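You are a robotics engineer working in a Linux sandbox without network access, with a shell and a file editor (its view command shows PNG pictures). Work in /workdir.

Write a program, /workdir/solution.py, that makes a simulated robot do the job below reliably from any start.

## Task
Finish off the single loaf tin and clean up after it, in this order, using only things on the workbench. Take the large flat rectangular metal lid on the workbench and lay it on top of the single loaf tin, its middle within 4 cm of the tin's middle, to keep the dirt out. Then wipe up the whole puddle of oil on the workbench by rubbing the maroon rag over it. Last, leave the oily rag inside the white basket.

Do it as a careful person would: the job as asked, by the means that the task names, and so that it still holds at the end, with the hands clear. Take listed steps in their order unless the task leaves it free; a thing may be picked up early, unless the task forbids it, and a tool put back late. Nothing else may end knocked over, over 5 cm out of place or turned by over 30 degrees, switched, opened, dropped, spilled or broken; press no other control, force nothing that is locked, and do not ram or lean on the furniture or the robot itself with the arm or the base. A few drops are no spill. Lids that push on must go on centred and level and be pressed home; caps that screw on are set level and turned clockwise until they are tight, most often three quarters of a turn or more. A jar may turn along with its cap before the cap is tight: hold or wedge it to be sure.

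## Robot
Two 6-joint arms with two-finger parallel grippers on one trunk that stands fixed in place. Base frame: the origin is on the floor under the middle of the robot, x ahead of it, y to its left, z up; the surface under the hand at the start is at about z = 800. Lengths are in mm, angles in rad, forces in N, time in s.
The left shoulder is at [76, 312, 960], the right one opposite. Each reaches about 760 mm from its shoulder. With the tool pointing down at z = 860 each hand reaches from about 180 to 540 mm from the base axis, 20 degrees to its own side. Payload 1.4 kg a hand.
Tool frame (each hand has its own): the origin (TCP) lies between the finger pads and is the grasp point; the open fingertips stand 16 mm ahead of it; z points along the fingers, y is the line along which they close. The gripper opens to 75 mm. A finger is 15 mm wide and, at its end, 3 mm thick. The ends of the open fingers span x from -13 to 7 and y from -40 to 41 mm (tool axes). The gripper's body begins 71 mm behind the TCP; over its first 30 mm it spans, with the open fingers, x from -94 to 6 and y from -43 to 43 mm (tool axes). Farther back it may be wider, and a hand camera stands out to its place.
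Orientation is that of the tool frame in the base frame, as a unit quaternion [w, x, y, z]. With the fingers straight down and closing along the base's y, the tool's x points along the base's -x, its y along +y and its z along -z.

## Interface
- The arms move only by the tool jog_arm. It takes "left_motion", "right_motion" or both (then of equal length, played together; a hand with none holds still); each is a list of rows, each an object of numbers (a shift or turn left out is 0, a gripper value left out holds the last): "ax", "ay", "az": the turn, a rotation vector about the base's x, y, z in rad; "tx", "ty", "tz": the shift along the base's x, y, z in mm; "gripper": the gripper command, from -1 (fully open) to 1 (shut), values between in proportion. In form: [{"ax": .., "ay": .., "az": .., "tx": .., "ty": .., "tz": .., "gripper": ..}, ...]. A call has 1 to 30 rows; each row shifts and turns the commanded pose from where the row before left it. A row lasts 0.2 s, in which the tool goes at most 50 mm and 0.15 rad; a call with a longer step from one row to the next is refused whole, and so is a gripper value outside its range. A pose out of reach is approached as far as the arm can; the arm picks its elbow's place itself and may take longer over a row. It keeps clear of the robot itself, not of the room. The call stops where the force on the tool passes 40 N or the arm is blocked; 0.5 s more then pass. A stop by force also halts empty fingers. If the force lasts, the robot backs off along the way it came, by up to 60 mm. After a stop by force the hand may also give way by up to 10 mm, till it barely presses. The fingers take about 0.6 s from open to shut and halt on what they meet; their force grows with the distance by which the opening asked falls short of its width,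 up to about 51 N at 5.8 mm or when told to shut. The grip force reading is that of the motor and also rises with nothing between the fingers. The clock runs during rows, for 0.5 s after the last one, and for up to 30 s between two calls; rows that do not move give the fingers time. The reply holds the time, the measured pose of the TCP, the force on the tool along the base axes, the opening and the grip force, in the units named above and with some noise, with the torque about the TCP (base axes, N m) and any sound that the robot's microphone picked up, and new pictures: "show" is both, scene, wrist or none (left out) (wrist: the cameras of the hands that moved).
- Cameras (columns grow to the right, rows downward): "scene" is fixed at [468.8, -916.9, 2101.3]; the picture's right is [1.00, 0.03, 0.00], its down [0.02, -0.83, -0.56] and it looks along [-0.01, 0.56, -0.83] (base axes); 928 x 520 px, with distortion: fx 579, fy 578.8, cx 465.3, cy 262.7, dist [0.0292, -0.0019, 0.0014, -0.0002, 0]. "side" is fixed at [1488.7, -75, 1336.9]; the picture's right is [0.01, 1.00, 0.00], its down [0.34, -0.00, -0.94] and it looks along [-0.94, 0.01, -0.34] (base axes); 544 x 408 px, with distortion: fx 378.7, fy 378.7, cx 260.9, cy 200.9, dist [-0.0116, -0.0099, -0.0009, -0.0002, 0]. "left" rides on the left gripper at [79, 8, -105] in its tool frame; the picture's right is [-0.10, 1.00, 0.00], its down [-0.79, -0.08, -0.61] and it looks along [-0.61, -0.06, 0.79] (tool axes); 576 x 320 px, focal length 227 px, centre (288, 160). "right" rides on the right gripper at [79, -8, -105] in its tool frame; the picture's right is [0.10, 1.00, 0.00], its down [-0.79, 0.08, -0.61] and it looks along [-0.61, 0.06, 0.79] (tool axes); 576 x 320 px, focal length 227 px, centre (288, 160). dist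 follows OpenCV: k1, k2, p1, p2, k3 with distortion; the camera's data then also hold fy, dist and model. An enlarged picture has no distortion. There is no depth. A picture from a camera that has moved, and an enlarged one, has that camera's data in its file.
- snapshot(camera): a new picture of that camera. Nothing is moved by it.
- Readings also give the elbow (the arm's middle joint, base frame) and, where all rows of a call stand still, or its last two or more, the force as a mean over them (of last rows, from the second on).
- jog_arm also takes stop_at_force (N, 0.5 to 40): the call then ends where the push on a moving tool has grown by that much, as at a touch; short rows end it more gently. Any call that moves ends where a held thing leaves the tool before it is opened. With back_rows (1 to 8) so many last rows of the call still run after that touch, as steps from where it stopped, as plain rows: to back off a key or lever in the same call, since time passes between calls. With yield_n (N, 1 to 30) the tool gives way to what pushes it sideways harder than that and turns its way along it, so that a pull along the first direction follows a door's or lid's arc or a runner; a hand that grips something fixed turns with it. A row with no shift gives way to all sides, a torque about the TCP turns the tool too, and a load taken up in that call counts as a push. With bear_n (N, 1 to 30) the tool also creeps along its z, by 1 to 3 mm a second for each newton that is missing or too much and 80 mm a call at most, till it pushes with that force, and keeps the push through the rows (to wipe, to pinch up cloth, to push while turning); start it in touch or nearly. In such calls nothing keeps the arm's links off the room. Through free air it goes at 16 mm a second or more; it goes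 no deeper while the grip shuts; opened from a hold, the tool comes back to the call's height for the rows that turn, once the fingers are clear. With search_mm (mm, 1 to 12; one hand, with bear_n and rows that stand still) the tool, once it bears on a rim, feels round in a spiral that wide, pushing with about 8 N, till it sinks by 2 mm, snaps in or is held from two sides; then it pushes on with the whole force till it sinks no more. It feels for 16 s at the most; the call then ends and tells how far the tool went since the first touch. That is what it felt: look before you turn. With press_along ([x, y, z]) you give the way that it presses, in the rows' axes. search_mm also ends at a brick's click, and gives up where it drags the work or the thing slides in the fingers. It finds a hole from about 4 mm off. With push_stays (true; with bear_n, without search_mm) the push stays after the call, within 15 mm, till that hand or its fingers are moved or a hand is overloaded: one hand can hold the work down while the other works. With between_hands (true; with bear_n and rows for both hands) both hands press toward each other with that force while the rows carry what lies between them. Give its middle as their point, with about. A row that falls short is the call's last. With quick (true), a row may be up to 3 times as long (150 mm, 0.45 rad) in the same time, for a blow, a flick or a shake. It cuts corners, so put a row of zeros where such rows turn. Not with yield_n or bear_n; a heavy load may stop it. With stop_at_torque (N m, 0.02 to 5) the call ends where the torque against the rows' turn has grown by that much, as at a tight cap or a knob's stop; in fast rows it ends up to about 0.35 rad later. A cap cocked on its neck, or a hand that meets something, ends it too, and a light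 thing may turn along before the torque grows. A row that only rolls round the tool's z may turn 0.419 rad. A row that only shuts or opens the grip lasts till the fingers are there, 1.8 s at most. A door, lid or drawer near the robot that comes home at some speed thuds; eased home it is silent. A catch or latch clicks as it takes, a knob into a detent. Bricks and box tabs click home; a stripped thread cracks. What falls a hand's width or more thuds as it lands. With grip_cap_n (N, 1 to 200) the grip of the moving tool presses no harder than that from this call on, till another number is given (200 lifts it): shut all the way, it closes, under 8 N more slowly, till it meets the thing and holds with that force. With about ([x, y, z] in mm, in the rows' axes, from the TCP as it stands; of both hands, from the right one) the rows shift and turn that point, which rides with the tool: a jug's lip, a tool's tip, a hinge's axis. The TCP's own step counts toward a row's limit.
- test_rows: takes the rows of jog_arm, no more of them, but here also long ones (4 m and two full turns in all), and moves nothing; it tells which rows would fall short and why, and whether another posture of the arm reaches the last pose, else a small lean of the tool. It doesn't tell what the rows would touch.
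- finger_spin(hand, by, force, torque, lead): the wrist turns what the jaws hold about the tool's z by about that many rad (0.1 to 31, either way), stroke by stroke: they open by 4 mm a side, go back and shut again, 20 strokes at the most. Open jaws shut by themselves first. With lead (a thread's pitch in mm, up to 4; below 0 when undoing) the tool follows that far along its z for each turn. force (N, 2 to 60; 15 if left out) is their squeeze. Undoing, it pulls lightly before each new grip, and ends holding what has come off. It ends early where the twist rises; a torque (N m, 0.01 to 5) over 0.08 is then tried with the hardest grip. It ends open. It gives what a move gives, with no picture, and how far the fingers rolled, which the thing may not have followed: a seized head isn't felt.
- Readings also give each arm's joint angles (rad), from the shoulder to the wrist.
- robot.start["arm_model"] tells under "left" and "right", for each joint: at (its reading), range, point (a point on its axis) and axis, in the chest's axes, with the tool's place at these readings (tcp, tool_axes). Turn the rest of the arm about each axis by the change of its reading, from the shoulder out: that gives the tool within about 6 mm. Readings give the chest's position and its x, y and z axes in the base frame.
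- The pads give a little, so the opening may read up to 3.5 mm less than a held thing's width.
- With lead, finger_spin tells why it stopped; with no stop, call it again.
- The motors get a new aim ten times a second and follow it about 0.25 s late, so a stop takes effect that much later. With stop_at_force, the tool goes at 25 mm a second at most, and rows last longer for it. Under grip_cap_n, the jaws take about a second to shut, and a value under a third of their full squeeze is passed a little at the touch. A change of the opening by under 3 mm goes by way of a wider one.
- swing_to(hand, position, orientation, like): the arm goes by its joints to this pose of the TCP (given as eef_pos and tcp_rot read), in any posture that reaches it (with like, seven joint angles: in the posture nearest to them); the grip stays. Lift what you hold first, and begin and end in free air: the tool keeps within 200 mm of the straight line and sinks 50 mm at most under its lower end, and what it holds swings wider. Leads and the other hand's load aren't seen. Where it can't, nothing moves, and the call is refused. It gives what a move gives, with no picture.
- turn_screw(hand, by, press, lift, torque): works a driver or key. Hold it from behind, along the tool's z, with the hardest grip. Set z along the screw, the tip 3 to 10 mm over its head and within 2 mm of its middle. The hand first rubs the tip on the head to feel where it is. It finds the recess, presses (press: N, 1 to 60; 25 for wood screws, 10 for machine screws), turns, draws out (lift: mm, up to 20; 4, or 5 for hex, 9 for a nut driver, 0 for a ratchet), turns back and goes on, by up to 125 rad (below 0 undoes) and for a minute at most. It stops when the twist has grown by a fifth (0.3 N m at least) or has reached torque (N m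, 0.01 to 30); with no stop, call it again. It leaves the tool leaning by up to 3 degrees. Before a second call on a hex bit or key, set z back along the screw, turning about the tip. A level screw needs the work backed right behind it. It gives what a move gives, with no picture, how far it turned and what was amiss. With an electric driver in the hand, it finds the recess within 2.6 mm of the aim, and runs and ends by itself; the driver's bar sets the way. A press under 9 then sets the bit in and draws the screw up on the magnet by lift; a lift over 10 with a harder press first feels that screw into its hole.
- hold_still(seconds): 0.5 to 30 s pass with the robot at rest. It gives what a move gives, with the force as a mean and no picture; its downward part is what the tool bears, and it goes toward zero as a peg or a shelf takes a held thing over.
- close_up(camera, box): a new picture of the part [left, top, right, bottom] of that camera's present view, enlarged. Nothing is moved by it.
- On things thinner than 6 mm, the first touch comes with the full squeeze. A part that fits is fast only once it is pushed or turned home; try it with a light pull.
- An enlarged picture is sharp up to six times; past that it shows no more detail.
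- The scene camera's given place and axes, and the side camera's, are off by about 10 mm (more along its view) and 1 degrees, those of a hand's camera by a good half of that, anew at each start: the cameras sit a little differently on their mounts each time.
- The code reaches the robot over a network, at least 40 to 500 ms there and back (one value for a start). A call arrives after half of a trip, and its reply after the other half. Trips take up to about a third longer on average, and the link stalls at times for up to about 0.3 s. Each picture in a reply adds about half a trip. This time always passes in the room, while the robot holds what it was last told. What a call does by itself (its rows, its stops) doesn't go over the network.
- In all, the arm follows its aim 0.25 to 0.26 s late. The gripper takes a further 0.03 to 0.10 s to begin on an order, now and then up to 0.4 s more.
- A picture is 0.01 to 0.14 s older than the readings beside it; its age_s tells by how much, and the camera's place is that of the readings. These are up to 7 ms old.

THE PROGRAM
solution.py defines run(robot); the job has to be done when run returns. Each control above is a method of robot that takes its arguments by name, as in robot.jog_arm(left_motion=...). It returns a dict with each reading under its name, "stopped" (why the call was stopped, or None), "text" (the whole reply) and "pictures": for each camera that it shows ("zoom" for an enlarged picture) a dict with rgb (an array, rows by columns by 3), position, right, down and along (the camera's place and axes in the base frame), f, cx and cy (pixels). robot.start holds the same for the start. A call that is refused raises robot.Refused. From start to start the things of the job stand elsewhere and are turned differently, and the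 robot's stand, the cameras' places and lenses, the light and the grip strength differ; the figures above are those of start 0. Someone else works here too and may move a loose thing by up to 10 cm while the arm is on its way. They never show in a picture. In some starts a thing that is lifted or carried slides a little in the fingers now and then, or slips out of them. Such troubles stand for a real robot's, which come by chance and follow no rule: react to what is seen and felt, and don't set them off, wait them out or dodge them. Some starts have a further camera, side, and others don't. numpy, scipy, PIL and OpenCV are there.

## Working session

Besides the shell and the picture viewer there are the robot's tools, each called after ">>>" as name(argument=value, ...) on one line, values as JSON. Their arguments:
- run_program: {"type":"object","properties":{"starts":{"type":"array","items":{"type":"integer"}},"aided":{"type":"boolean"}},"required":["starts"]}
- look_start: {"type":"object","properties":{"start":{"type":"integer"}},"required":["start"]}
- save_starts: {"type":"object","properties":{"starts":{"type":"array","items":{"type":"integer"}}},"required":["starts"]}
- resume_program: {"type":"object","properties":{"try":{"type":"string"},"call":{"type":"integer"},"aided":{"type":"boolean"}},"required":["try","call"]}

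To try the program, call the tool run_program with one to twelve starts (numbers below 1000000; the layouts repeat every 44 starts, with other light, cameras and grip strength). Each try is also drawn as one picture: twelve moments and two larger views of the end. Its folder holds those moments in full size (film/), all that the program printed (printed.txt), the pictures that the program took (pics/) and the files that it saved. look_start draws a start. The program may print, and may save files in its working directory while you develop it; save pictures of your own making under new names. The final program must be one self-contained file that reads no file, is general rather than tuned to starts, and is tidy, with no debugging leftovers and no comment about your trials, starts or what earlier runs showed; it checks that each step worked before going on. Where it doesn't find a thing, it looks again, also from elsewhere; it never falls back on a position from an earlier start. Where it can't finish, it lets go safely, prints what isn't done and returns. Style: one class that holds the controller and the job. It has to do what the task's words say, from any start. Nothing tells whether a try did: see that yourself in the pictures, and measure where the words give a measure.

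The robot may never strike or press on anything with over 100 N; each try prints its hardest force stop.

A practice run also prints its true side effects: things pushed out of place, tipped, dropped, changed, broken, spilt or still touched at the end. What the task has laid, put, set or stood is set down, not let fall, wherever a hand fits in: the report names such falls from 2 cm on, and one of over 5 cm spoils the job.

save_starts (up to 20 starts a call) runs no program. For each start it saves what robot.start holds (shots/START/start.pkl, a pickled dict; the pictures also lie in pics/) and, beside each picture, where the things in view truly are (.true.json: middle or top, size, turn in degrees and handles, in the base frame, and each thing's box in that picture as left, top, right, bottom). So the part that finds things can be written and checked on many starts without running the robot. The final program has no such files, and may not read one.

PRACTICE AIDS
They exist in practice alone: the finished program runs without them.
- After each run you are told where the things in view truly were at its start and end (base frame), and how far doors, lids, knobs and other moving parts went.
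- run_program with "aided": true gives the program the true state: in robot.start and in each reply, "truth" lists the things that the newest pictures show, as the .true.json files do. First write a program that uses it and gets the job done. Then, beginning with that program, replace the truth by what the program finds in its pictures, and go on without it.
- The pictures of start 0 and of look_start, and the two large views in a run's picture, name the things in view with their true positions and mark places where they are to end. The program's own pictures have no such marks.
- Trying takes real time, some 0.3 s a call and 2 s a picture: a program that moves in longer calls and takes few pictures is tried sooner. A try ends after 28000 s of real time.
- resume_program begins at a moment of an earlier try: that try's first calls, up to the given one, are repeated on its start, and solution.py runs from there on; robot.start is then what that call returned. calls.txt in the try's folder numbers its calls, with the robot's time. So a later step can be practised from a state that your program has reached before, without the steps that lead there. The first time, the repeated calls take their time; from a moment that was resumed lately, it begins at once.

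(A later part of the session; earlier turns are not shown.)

View /workdir/v/ov0.png

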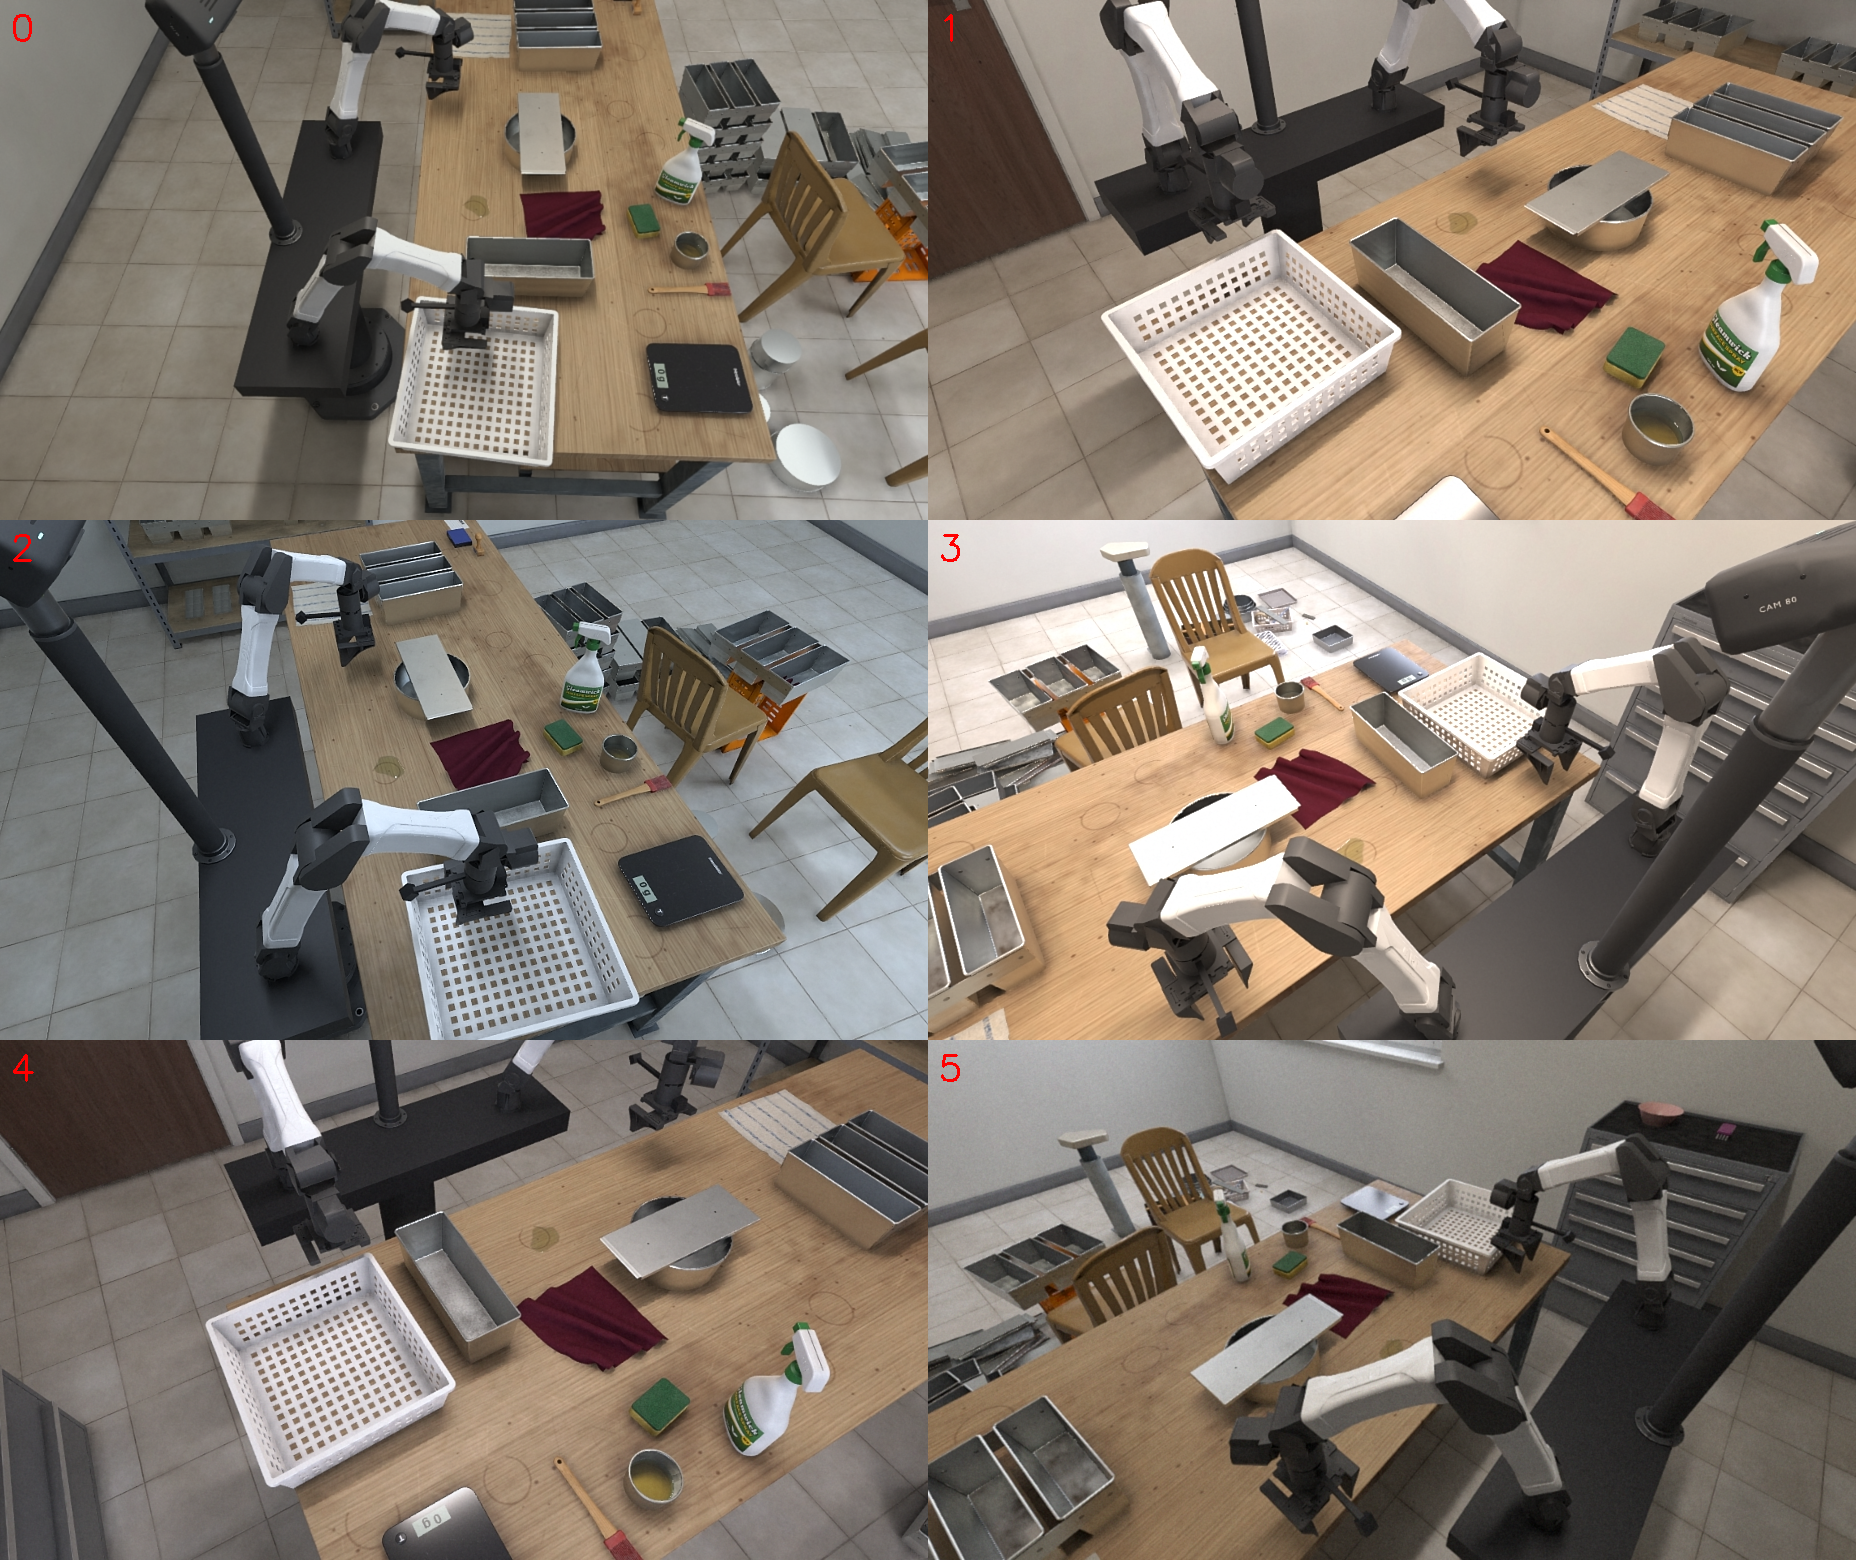

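View /workdir/v/ov1.png

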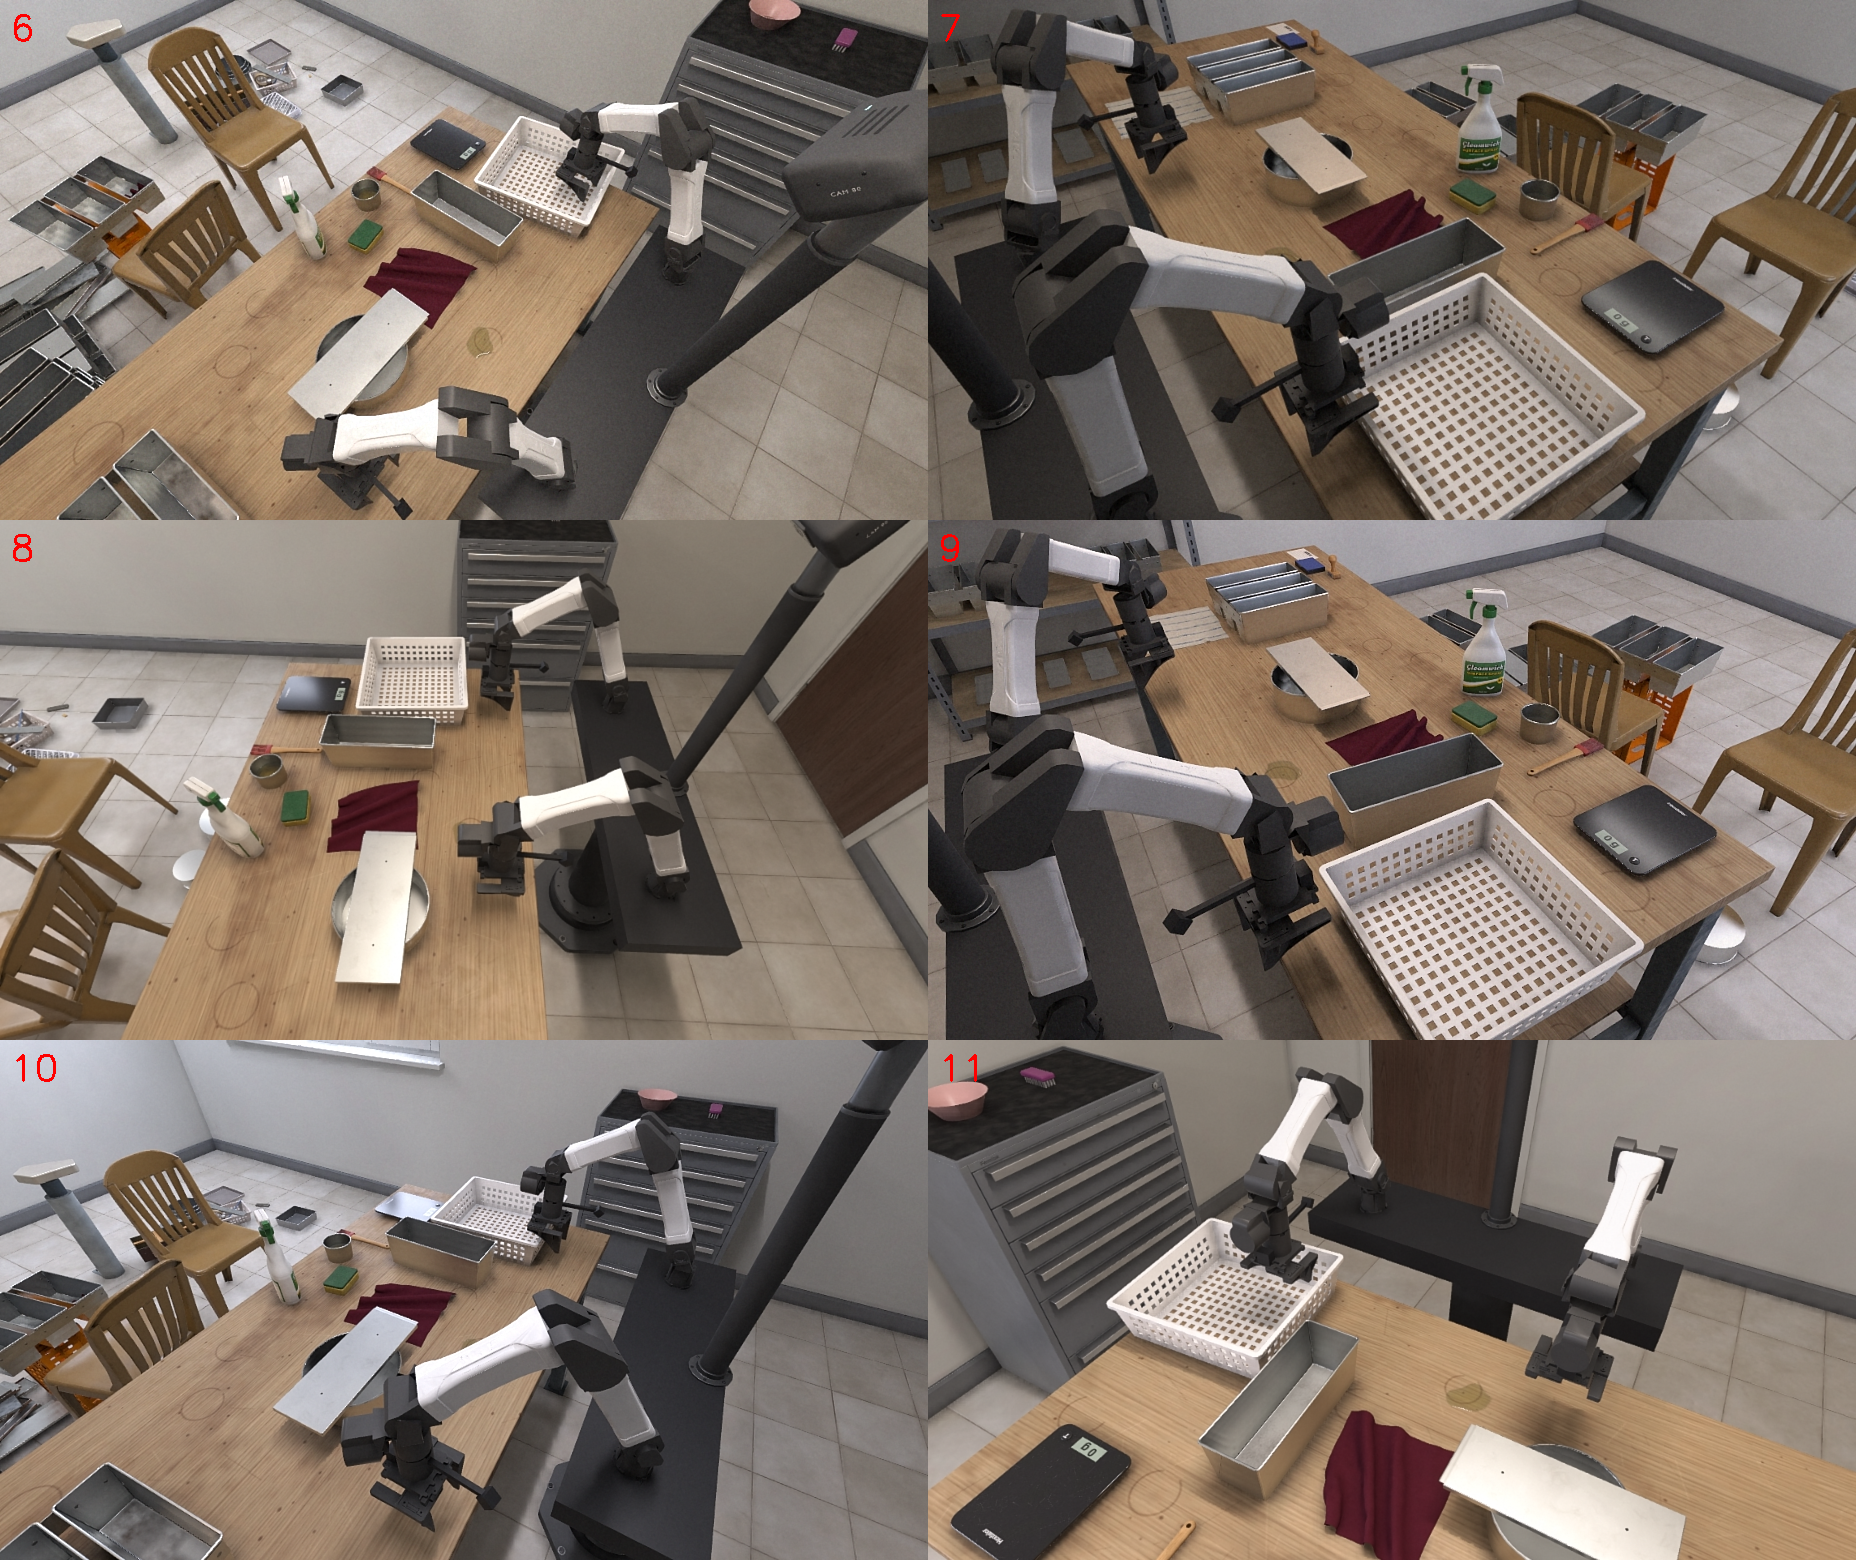

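View /workdir/v/ov4.png

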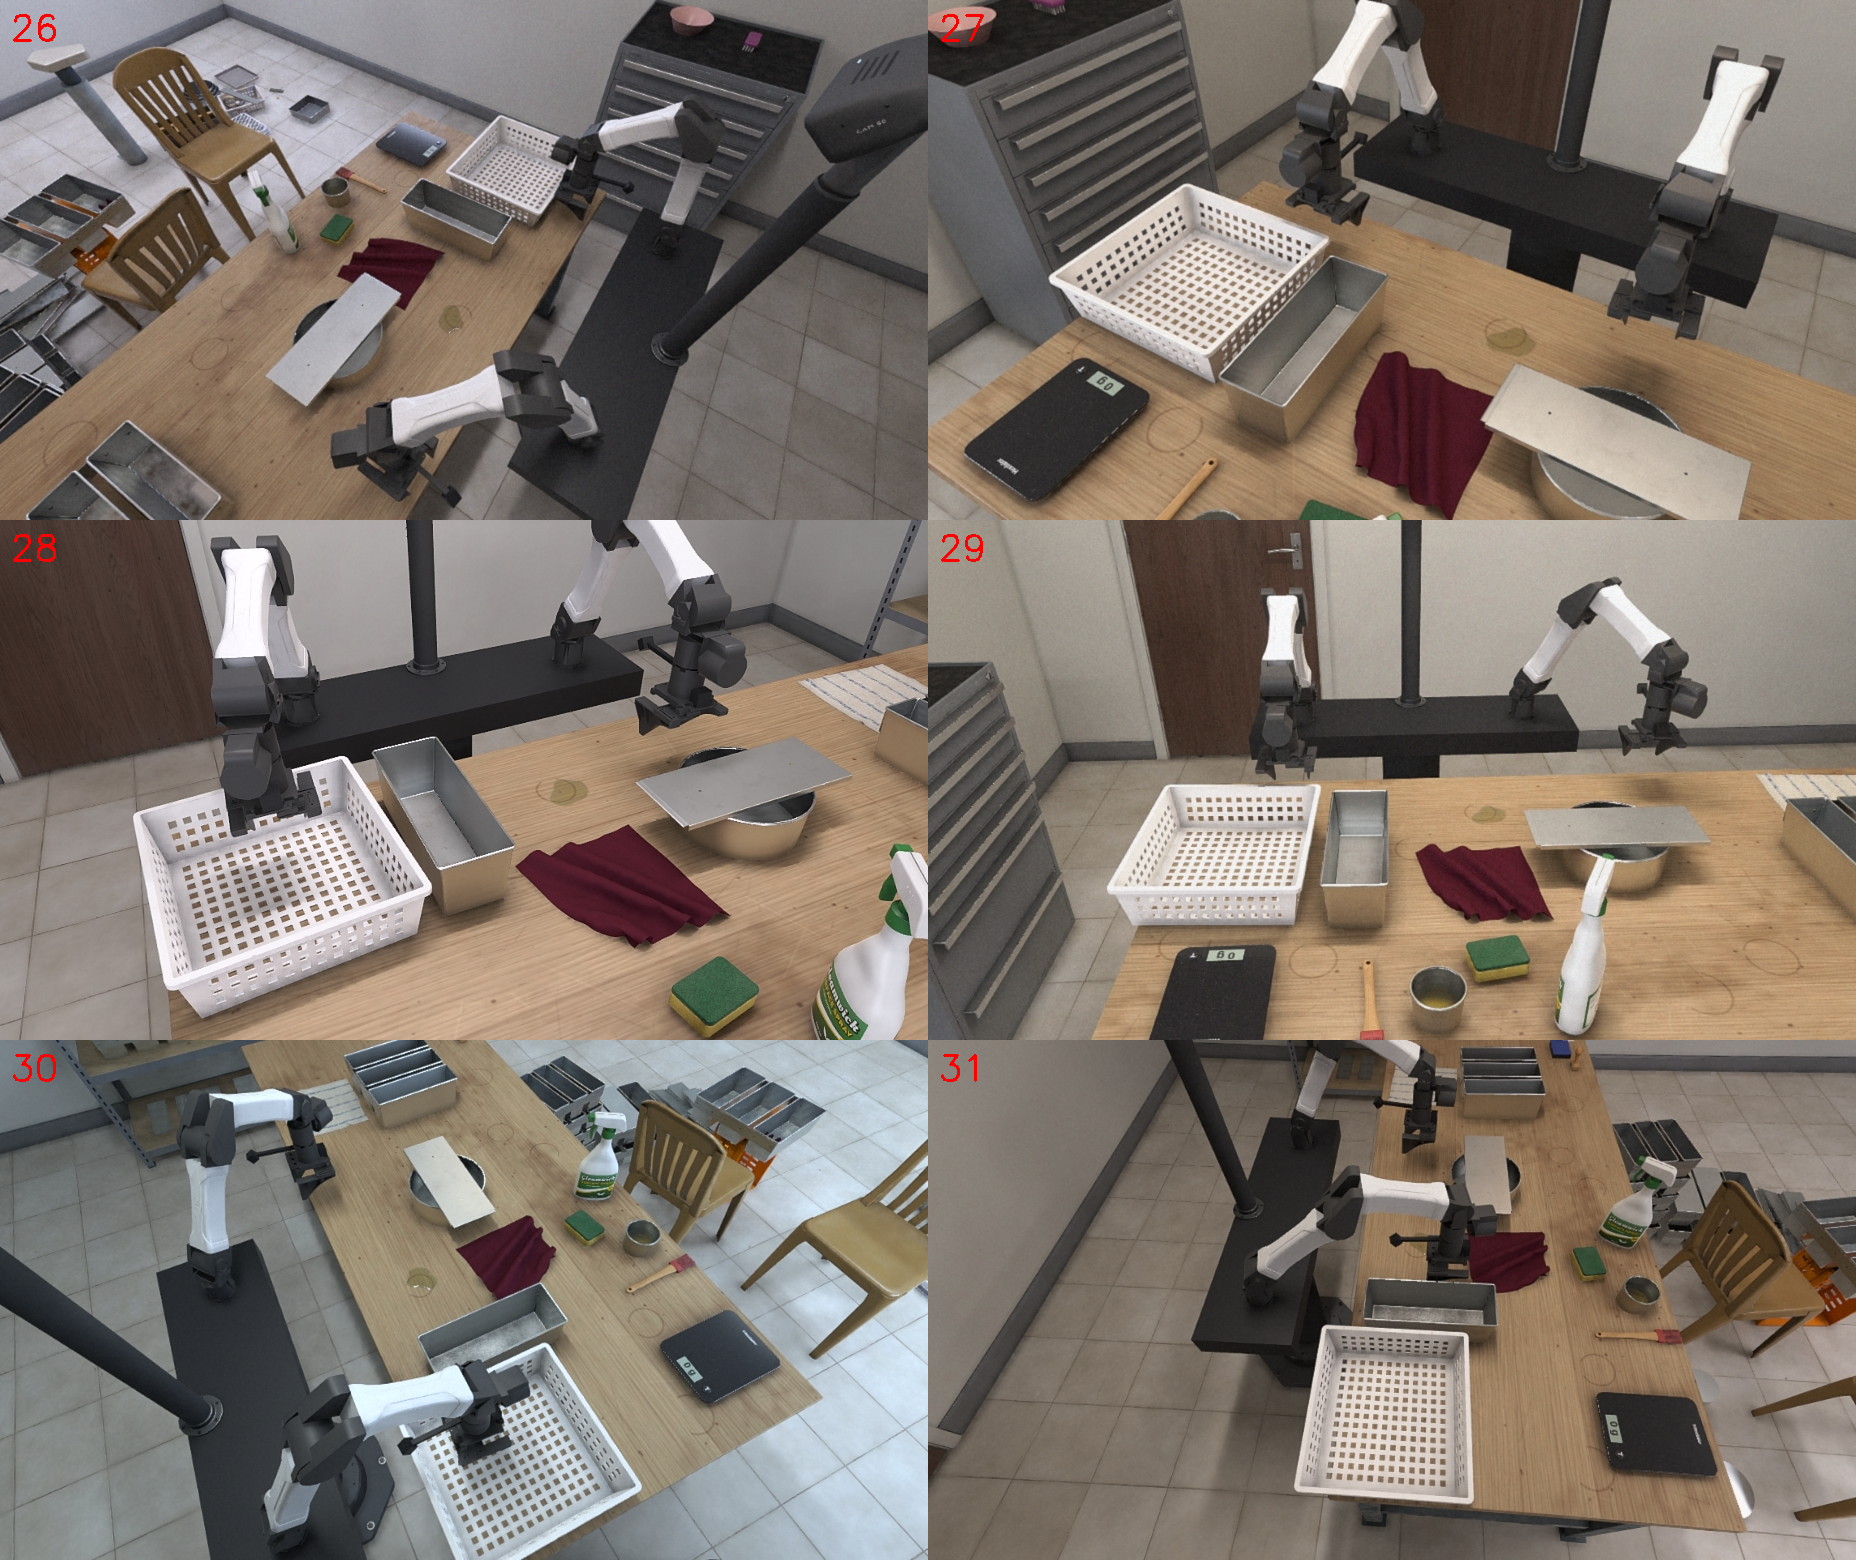

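```bash
cd /workdir; cat > solution.py <<'E'
import numpy as np, pickle
def run(robot):
    print([a for a in dir(robot) if not a.startswith('_')])
    r=robot.close_up(camera='side',box=[345,205,520,320]); print({k:(v if k!='pictures' else {c:{a:(b.shape if a=='rgb' else b) for a,b in p.items()} for c,p in v.items()}) for k,v in r.items()})
    r=robot.close_up(camera='side',box=[345,225,425,285])
    r=robot.close_up(camera='scene',box=[450,85,630,190])
    r=robot.close_up(camera='scene',box=[400,165,555,250])
    r=robot.close_up(camera='scene',box=[350,0,550,110])
    r=robot.snapshot(camera='left'); print(r.keys(), r['text'])
    r=robot.jog_arm(left_motion=[{'tz':30}]*5); print(r.keys(), r['text'])
    r=robot.test_rows(left_motion=[{'tx':300},{'tx':300}]); print(r)
    r=robot.hold_still(seconds=0.5); print(r['text'])
E
```

```text
(no output)
```

>>> run_program(starts=[0], aided=true)

```text
start 0: the program ran to its end; ended at 4 s after 9 calls; force stops 0; side effects: none; picture: runs/003_start0/film.png
truly, at the start (base frame, mm): large tin lid middle [650.0, 366.0, 885.0], turned 0.0 degrees; large loaf tin middle [597.0, -101.0, 855.0], turned 89.0 degrees; maroon rag middle [713.0, 100.0, 808.0], its own corners [[589.0, 197.0, 800.0], [606.0, -28.0, 803.0], [818.0, 52.0, 800.0], [824.0, 214.0, 802.0]], 77% lying open; white basket middle [475.0, -409.0, 850.0], turned -96.0 degrees; 21 cm round tin middle [650.0, 370.0, 840.0], turned -90.0 degrees; striped drying cloth middle [450.0, 951.0, 801.0], its own corners [[330.0, 1083.0, 801.0], [316.0, 835.0, 803.0], [570.0, 821.0, 801.0], [581.0, 1070.0, 803.0]], 97% lying open
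truly, at the end (base frame, mm): large tin lid middle [650.0, 366.0, 885.0], turned 0.0 degrees; large loaf tin middle [597.0, -101.0, 855.0], turned 89.0 degrees; maroon rag middle [713.0, 100.0, 808.0], its own corners [[589.0, 197.0, 800.0], [606.0, -28.0, 803.0], [818.0, 52.0, 800.0], [824.0, 214.0, 802.0]], 77% lying open; white basket middle [475.0, -409.0, 850.0], turned -96.0 degrees; 21 cm round tin middle [650.0, 370.0, 840.0], turned -90.0 degrees
 [399.6, -302.2, 886.0]
right_tcp_rot: [0.006, 0.0, 1.0, -0.003]
right_force: [0.1, 0.5, -0.3]
right_moment: [0.03, -0.01, 0.01]
right_finger_gap: 75.0
right_finger_force: 0.0
right_joint angles: [-0.003, 0.464, 0.0, 1.625, 1.038, 1.576, -0.003]
right_elbow: [198.0, -300.0, 1195.9]
left joints allow a turn about the tool's z of: [1.396, -0.175]
chest position: [0.1, 0.2, 960.0]
chest axes: [[1.0, 0.0, 0.0], [0.0, 1.0, 0.0], [0.0, 0.0, 1.0]]
{'stopped': None, 'text': 'left hand would fall short: row 1, 2 (row 1: joint 4 at its end (1 is at the shoulder); short by 291.0 mm and 0.0 rad; no clear posture reaches the last pose from here)', 'left hand would fall short': 'row 1, 2 (row 1: joint 4 at its end (1 is at the shoulder); short by 291.0 mm and 0.0 rad; no clear posture reaches the last pose from here)', 'truth': [{'name': 'large tin lid', 'centre': [650.0, 366.0, 885.0], 'size': [128.0, 336.0, 10.0], 'yaw': 0.0, 'tilt': 0, 'foot_top_z': [880.0, 890.0]}, {'name': 'large loaf tin', 'centre': [597.0, -101.0, 855.0], 'size': [120.0, 318.0, 110.0], 'yaw': 89.0, 'tilt': 0, 'foot_top_z': [800.0, 910.0]}, {'name': 'maroon rag', 'centre': [713.0, 100.0, 808.0], 'corners': [[818.0, 52.0, 800.0], [824.0, 214.0, 802.0], [589.0, 197.0, 800.0], [606.0, -28.0, 803.0]], 'top_z': 829.0, 'own_corners': [[589.0, 197.0, 800.0], [606.0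, -28.0, 803.0], [818.0, 52.0, 800.0], [824.0, 214.0, 802.0]], 'lies_open': 0.77}, {'name': 'white basket', 'centre': [475.0, -409.0, 850.0], 'size': [360.0, 340.0, 100.0], 'yaw': -96.0, 'tilt': 0, 'foot_top_z': [800.0, 900.0]}, {'name': '21 cm round tin', 'centre': [650.0, 370.0, 840.0], 'size': [210.0, 210.0, 80.0], 'yaw': -90.0, 'tilt': 0, 'foot_top_z': [800.0, 880.0]}], 'pictures': {}}
t: 3.9
left_eef_pos: [319.4, 540.5, 1006.6]
left_tcp_rot: [-0.003, -0.003, 1.0, 0.004]
left_force: [-1.7, -1.1, -1.5]
left_mean force: [-1.66, -2.21, -2.33]
left_moment: [-0.02, 0.02, 0.05]
left_finger_gap: 75.0
left_finger_force: 0.1
left_joint angles: [-0.667, 0.473, 0.0, 1.133, 1.536, 1.58, -0.661]
left_elbow: [170.1, 386.9, 1195.0]
right_eef_pos: [399.6, -302.1, 886.0]
right_tcp_rot: [0.006, 0.0, 1.0, -0.003]
right_force: [-0.6, -0.2, -0.4]
right_mean force: [0.01, 0.17, 0.07]
right_moment: [0.0, 0.03, 0.0]
right_finger_gap: 75.0
right_finger_force: 0.1
right_joint angles: [-0.003, 0.464, 0.0, 1.625, 1.038, 1.576, -0.003]
right_elbow: [198.0, -300.0, 1195.9]
chest position: [0.1, 0.2, 960.0]
chest axes: [[1.0, 0.0, 0.0], [0.0, 1.0, 0.0], [0.0, 0.0, 1.0]]
```

```bash
cd /workdir; ls runs/003_start0 runs/003_start0/*/; cut -c1-700 runs/003_start0/printed.txt | head -50; cat runs/003_start0/calls.txt
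```

```text
runs/003_start0:
calls.txt
film
film.png
pics
printed.txt
solution.py

runs/003_start0/film/:
00_0s.png
01_0s.png
02_0s.png
03_0s.png
04_0s.png
05_0s.png
06_4s.png
07_4s.png
08_4s.png
09_4s.png
10_4s.png
11_4s.png

runs/003_start0/pics/:
000_left.json
000_left.png
000_right.json
000_right.png
000_scene.json
000_scene.png
000_side.json
000_side.png
001_zoom.json
001_zoom.png
002_zoom.json
002_zoom.png
003_zoom.json
003_zoom.png
004_zoom.json
004_zoom.png
005_zoom.json
005_zoom.png
006_left.json
006_left.png
['Refused', 'start']
{'stopped': None, 'text': '3.06 times; it has an f, cx and cy of its own', '3.06 times; it has an f, cx and cy of its own': '', 'truth': [{'name': 'large tin lid', 'centre': [650.0, 366.0, 885.0], 'size': [128.0, 336.0, 10.0], 'yaw': 0.0, 'tilt': 0, 'foot_top_z': [880.0, 890.0]}, {'name': 'large loaf tin', 'centre': [597.0, -101.0, 855.0], 'size': [120.0, 318.0, 110.0], 'yaw': 89.0, 'tilt': 0, 'foot_top_z': [800.0, 910.0]}, {'name': 'maroon rag', 'centre': [713.0, 100.0, 808.0], 'corners': [[818.0, 52.0, 800.0], [824.0, 214.0, 802.0], [589.0, 197.0, 800.0], [606.0, -28.0, 803.0]], 'top_z': 829.0, 'own_corners': [[589.0, 197.0, 800.0], [606.0, -28.0, 803.0], [818.0, 52.0, 800.0], [824.0, 214.
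dict_keys(['stopped', 'text', 'taken', 'truth', 'pictures']) taken
dict_keys(['stopped', 'text', 't', 'left_eef_pos', 'left_tcp_rot', 'left_force', 'left_moment', 'left_finger_gap', 'left_finger_force', 'left_joint angles', 'left_elbow', 'left hand out of reach, approached as far as the arm can', 'right_eef_pos', 'right_tcp_rot', 'right_force', 'right_moment', 'right_finger_gap', 'right_finger_force', 'right_joint angles', 'right_elbow', "left joints allow a turn about the tool's z of", 'chest position', 'chest axes', 'truth', 'pictures']) t: 2.6
left_eef_pos: [319.3, 540.4, 1006.5]
left_tcp_rot: [-0.003, -0.003, 1.0, 0.003]
left_force: [-3.6, -5.1, -4.9]
left_moment: [0.02, -0.02, 0.04]
left_finger_gap: 75.0
left_finger_force: 0.0
left_joint angles: [-0.667, 0.473, 0.0, 1.133, 1.536, 1.58, -0.661]
left_elbow: [170.1, 386.9, 1195.0]
left hand out of reach, approached as far as the arm can: row 4 (row 4: joint 4 at its end (1 is at the shoulder); short by 6.0 mm and 0.0 rad)
right_eef_pos: [399.6, -302.2, 886.0]
right_tcp_rot: [0.006, 0.0, 1.0, -0.003]
right_force: [0.1, 0.5, -0.3]
right_moment: [0.03, -0.01, 0.01]
right_finger_gap: 75.0
right_finger_force: 0.0
right_joint angles: [-0.003, 0.464, 0.0, 1.625, 1.038, 1.576, -0.003]
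right_elbow: [198.0, -300.0, 1195.9]
left joints allow a turn about the tool's z of: [1.396, -0.175]
chest position: [0.1, 0.2, 960.0]
chest axes: [[1.0, 0.0, 0.0], [0.0, 1.0, 0.0], [0.0, 0.0, 1.0]]
{'stopped': None, 'text': 'left hand would fall short: row 1, 2 (row 1: joint 4 at its end (1 is at the shoulder); short by 291.0 mm and 0.0 rad; no clear posture reaches the last pose from here)', 'left hand would fall short': 'row 1, 2 (row 1: joint 4 at its end (1 is at the shoulder); short by 291.0 mm and 0.0 rad; no clear posture reaches the last pose from here)', 'truth': [{'name': 'large tin lid', 'centre': [650.0, 366.0, 885.0], 'size': [128.0, 336.0, 10.0], 'yaw': 0.0, 'tilt': 0, 'foot_top_z': [880.0, 890.0]}, {'name': 'large loaf tin', 'centre': [597.0, -101.0, 855.0], 'size': [120.0, 318.0, 110.0], 'yaw': 89.0, 'tilt': 0, 'foot_top_z': [800.0, 910.0]}, {'name': 'maroon rag', 'cent
t: 3.9
left_eef_pos: [319.4, 540.5, 1006.6]
left_tcp_rot: [-0.003, -0.003, 1.0, 0.004]
left_force: [-1.7, -1.1, -1.5]
left_mean force: [-1.66, -2.21, -2.33]
left_moment: [-0.02, 0.02, 0.05]
left_finger_gap: 75.0
left_finger_force: 0.1
left_joint angles: [-0.667, 0.473, 0.0, 1.133, 1.536, 1.58, -0.661]
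left_elbow: [170.1, 386.9, 1195.0]
right_eef_pos: [399.6, -302.1, 886.0]
right_tcp_rot: [0.006, 0.0, 1.0, -0.003]
right_force: [-0.6, -0.2, -0.4]
right_mean force: [0.01, 0.17, 0.07]
right_moment: [0.0, 0.03, 0.0]
right_finger_gap: 75.0
right_finger_force: 0.1
right_joint angles: [-0.003, 0.464, 0.0, 1.625, 1.038, 1.576, -0.003]
right_elbow: [198.0, -300.0, 1195.9]
chest position: [0.1, 0.2, 960.0]
chest axes: [[1.0, 0.0, 0.0], [0.0, 1.0, 0.0], [0.0, 0.0, 1.0]]
1 0.1 s close_up
2 0.3 s close_up
3 0.5 s close_up
4 0.7 s close_up
5 0.9 s close_up
6 1.1 s snapshot
7 2.6 s jog_arm
8 2.8 s test_rows
9 3.9 s hold_still
```

```bash
cd /workdir; cat > mont.py <<'E'
import sys,cv2,numpy as np,os
def mont(files,out,cols=2,w=None,label=True):
    ims=[cv2.imread(f) if isinstance(f,str) else f for f in files]
    if w: ims=[cv2.resize(i,(w,int(i.shape[0]*w/i.shape[1])),interpolation=cv2.INTER_AREA) for i in ims]
    W=max(i.shape[1] for i in ims)
    rows=[]
    for k in range(0,len(ims),cols):
        r=ims[k:k+cols]; H=max(i.shape[0] for i in r)
        c=np.zeros((H,W*cols,3),np.uint8)
        for j,i in enumerate(r):
            c[:i.shape[0],j*W:j*W+i.shape[1]]=i
            if label and isinstance(files[k+j],str): cv2.putText(c,os.path.basename(files[k+j])[:-4],(j*W+4,14),0,0.45,(0,255,255),1)
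        rows.append(c)
    cv2.imwrite(out,np.vstack(rows))
if __name__=='__main__':
    mont(sys.argv[3:],'v/m.png',int(sys.argv[1]),int(sys.argv[2]) or None)
E
python3 mont.py 2 0 runs/003_start0/pics/00[1-6]*.png; cat runs/003_start0/pics/00[13]*.json; file runs/003_start0/pics/00[1-5]*.png
```

```text
{"position": [1488.7, -75.0, 1336.9], "right": [0.014, 0.9999, 0.0], "down": [0.3431, -0.0048, -0.9393], "along": [-0.9392, 0.0132, -0.3431], "f": 1158.4, "cx": -257.6, "cy": 13.9, "age_s": 0.048}{"position": [468.8, -916.9, 2101.3], "right": [0.9997, 0.0262, 0.0], "down": [0.0218, -0.8313, -0.5554], "along": [-0.0146, 0.5552, -0.8316], "f": 2864.3, "cx": 95.2, "cy": 877.7, "age_s": 0.039}bash: file: command not found
```

View /workdir/v/m.png

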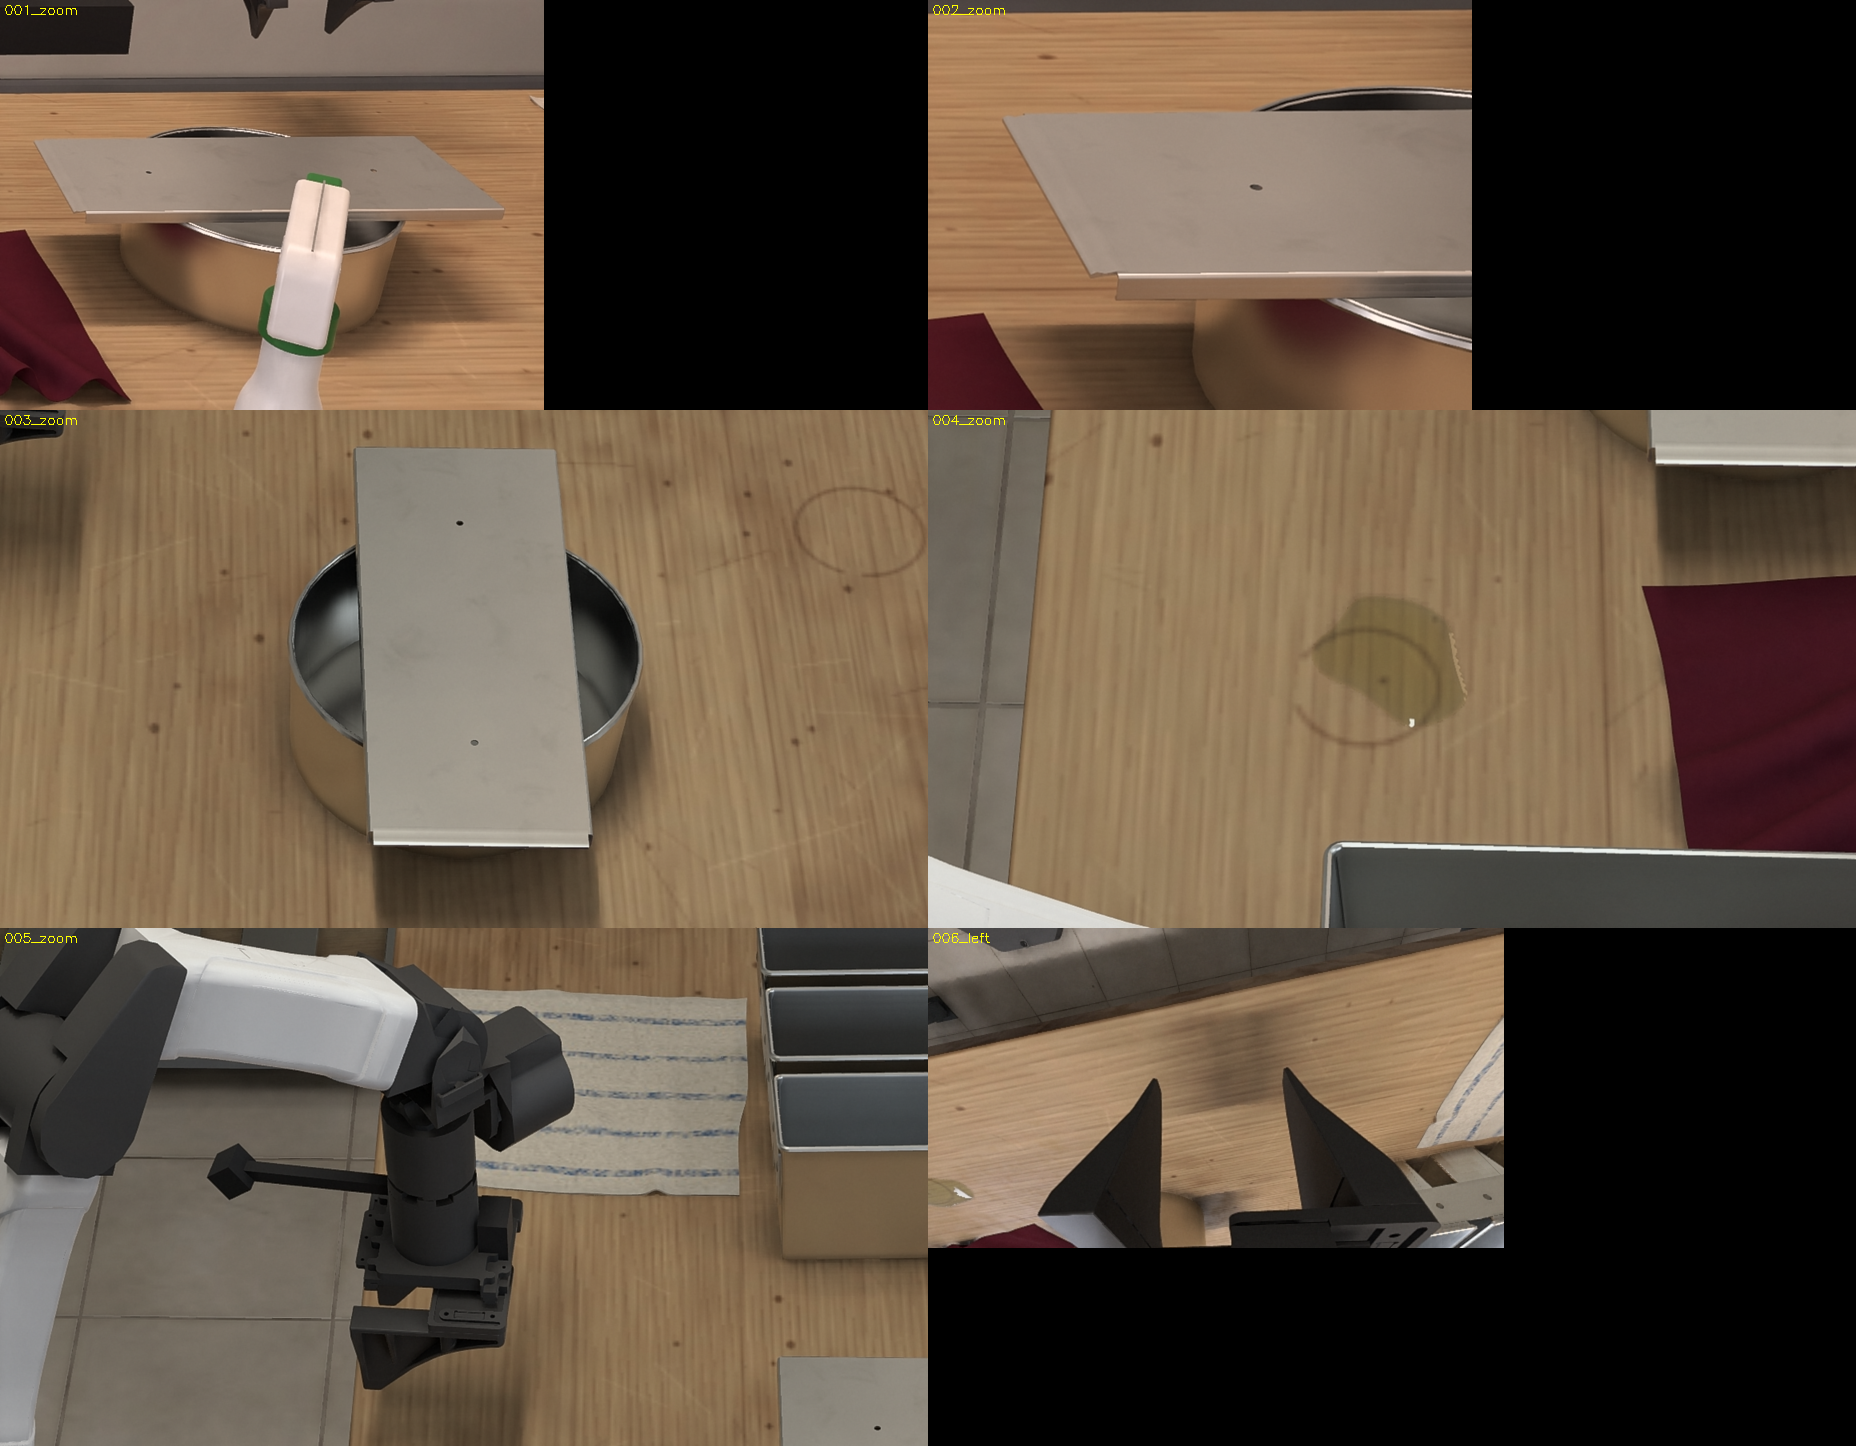

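```bash
cd /workdir; cat > kin.py <<'E'
import numpy as np
from scipy.spatial.transform import Rotation as Rot
UP=np.array([0,0,1.])
def unit(v):
    v=np.asarray(v,float); return v/np.linalg.norm(v)
def turn(axis,a):
    return Rot.from_rotvec(np.asarray(axis,float)*a).as_matrix()
def wrap(a): return (a+np.pi)%(2*np.pi)-np.pi
class Arm:
    def __init__(s,m,chest):
        k=[0,1,3,4,5,6]
        s.q0=np.array(m['at'])[k]; s.lim=np.array(m['range'])[k]
        s.pt=np.array(m['point'])[k]+chest; s.ax=np.array([unit(m['axis'][i]) for i in k])
        s.p0=np.array(m['tcp'])+chest; s.R0=Rot.from_matrix(np.array(m['tool_axes']).T).as_matrix()
    def fk(s,q,all=False):
        R=np.eye(3);t=np.zeros(3);P=[]
        for i in range(6):
            P.append(R@s.pt[i]+t)
            r=turn(s.ax[i],q[i]-s.q0[i]); t=t+R@(s.pt[i]-r@s.pt[i]); R=R@r
        if all: return P,R@s.p0+t,R@s.R0
        return R@s.p0+t,R@s.R0
if __name__=='__main__':
    import pickle
    np.set_printoptions(precision=3,suppress=True)
    for n in (0,1,31):
      st=pickle.load(open(f'shots/{n}/start.pkl','rb'))
      for h in ('left','right'):
        a=Arm(st['arm_model'][h],np.array([0,0,960.]))
        w=st[h+'_tcp_rot']; R=Rot.from_quat(w[1:]+w[:1]).as_matrix()
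        print(h,np.abs(R-a.R0).max())
        P,p,R=a.fk(np.array([0,0,np.pi/2,0,np.pi/2,0]),True); print(np.array(P).round(1).tolist(),p,R.round(3).tolist())
    P,p,R=a.fk(np.array([0,0,0,0,np.pi/2,0]),True); print(np.array(P).round(1).tolist(),p,R.round(3).tolist())
E
python3 kin.py
```

```text
left 0.0006014763764692985
[[60.0, 300.0, 919.1], [80.0, 300.0, 960.0], [80.0, 300.0, 1224.0], [325.0, 300.0, 1284.0], [399.0, 300.1, 1323.5], [434.3, 300.0, 1284.0]] [ 565.277  300.014 1239.879] [[-0.0, 0.0, 1.0], [-0.0, 1.0, -0.0], [-1.0, -0.0, -0.0]]
right 0.00130441316633788
[[60.0, -300.0, 919.1], [80.0, -299.9, 960.0], [80.0, -300.0, 1224.0], [325.0, -300.0, 1284.1], [399.0, -299.9, 1323.5], [434.3, -300.0, 1284.1]] [ 565.382 -299.98  1240.015] [[0.0, 0.0, 1.0], [-0.0, 1.0, -0.0], [-1.0, -0.0, 0.0]]
left 0.0011007666153272175
[[60.0, 300.0, 919.1], [80.0, 300.0, 960.0], [80.0, 300.0, 1224.0], [325.0, 300.0, 1284.0], [399.0, 300.0, 1323.5], [434.3, 300.0, 1283.9]] [ 565.299  300.012 1239.915] [[-0.0, -0.0, 1.0], [-0.0, 1.0, 0.0], [-1.0, -0.0, -0.0]]
right 0.00100081157388406
[[60.0, -300.0, 919.1], [80.0, -300.0, 960.0], [80.0, -300.0, 1224.0], [325.0, -300.0, 1284.0], [399.0, -300.0, 1323.5], [434.3, -300.0, 1284.0]] [ 565.242 -300.053 1239.964] [[0.0, 0.0, 1.0], [-0.0, 1.0, -0.0], [-1.0, -0.0, 0.0]]
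left 0.001000968114485119
[[60.0, 300.0, 919.1], [80.0, 300.0, 960.0], [80.0, 300.0, 1224.0], [325.0, 300.0, 1284.0], [399.0, 300.0, 1323.6], [434.3, 300.0, 1284.0]] [ 565.319  300.008 1240.015] [[0.0, 0.0, 1.0], [-0.0, 1.0, -0.0], [-1.0, -0.0, 0.0]]
right 0.001600010281557476
[[60.0, -300.0, 919.1], [79.9, -300.0, 960.0], [79.9, -299.9, 1224.1], [324.9, -300.0, 1284.1], [398.9, -300.1, 1323.6], [434.2, -300.0, 1284.1]] [ 565.267 -299.994 1240.03 ] [[0.0, -0.0, 1.0], [0.0, 1.0, 0.0], [-1.0, 0.0, 0.0]]
[[60.0, -300.0, 919.1], [79.9, -300.0, 960.0], [79.9, -299.9, 1224.1], [19.9, -300.0, 1469.1], [-19.6, -300.1, 1543.1], [19.9, -300.0, 1578.4]] [  63.959 -300.007 1709.404] [[1.0, -0.0, -0.0], [0.0, 1.0, 0.0], [0.0, -0.0, 1.0]]
```

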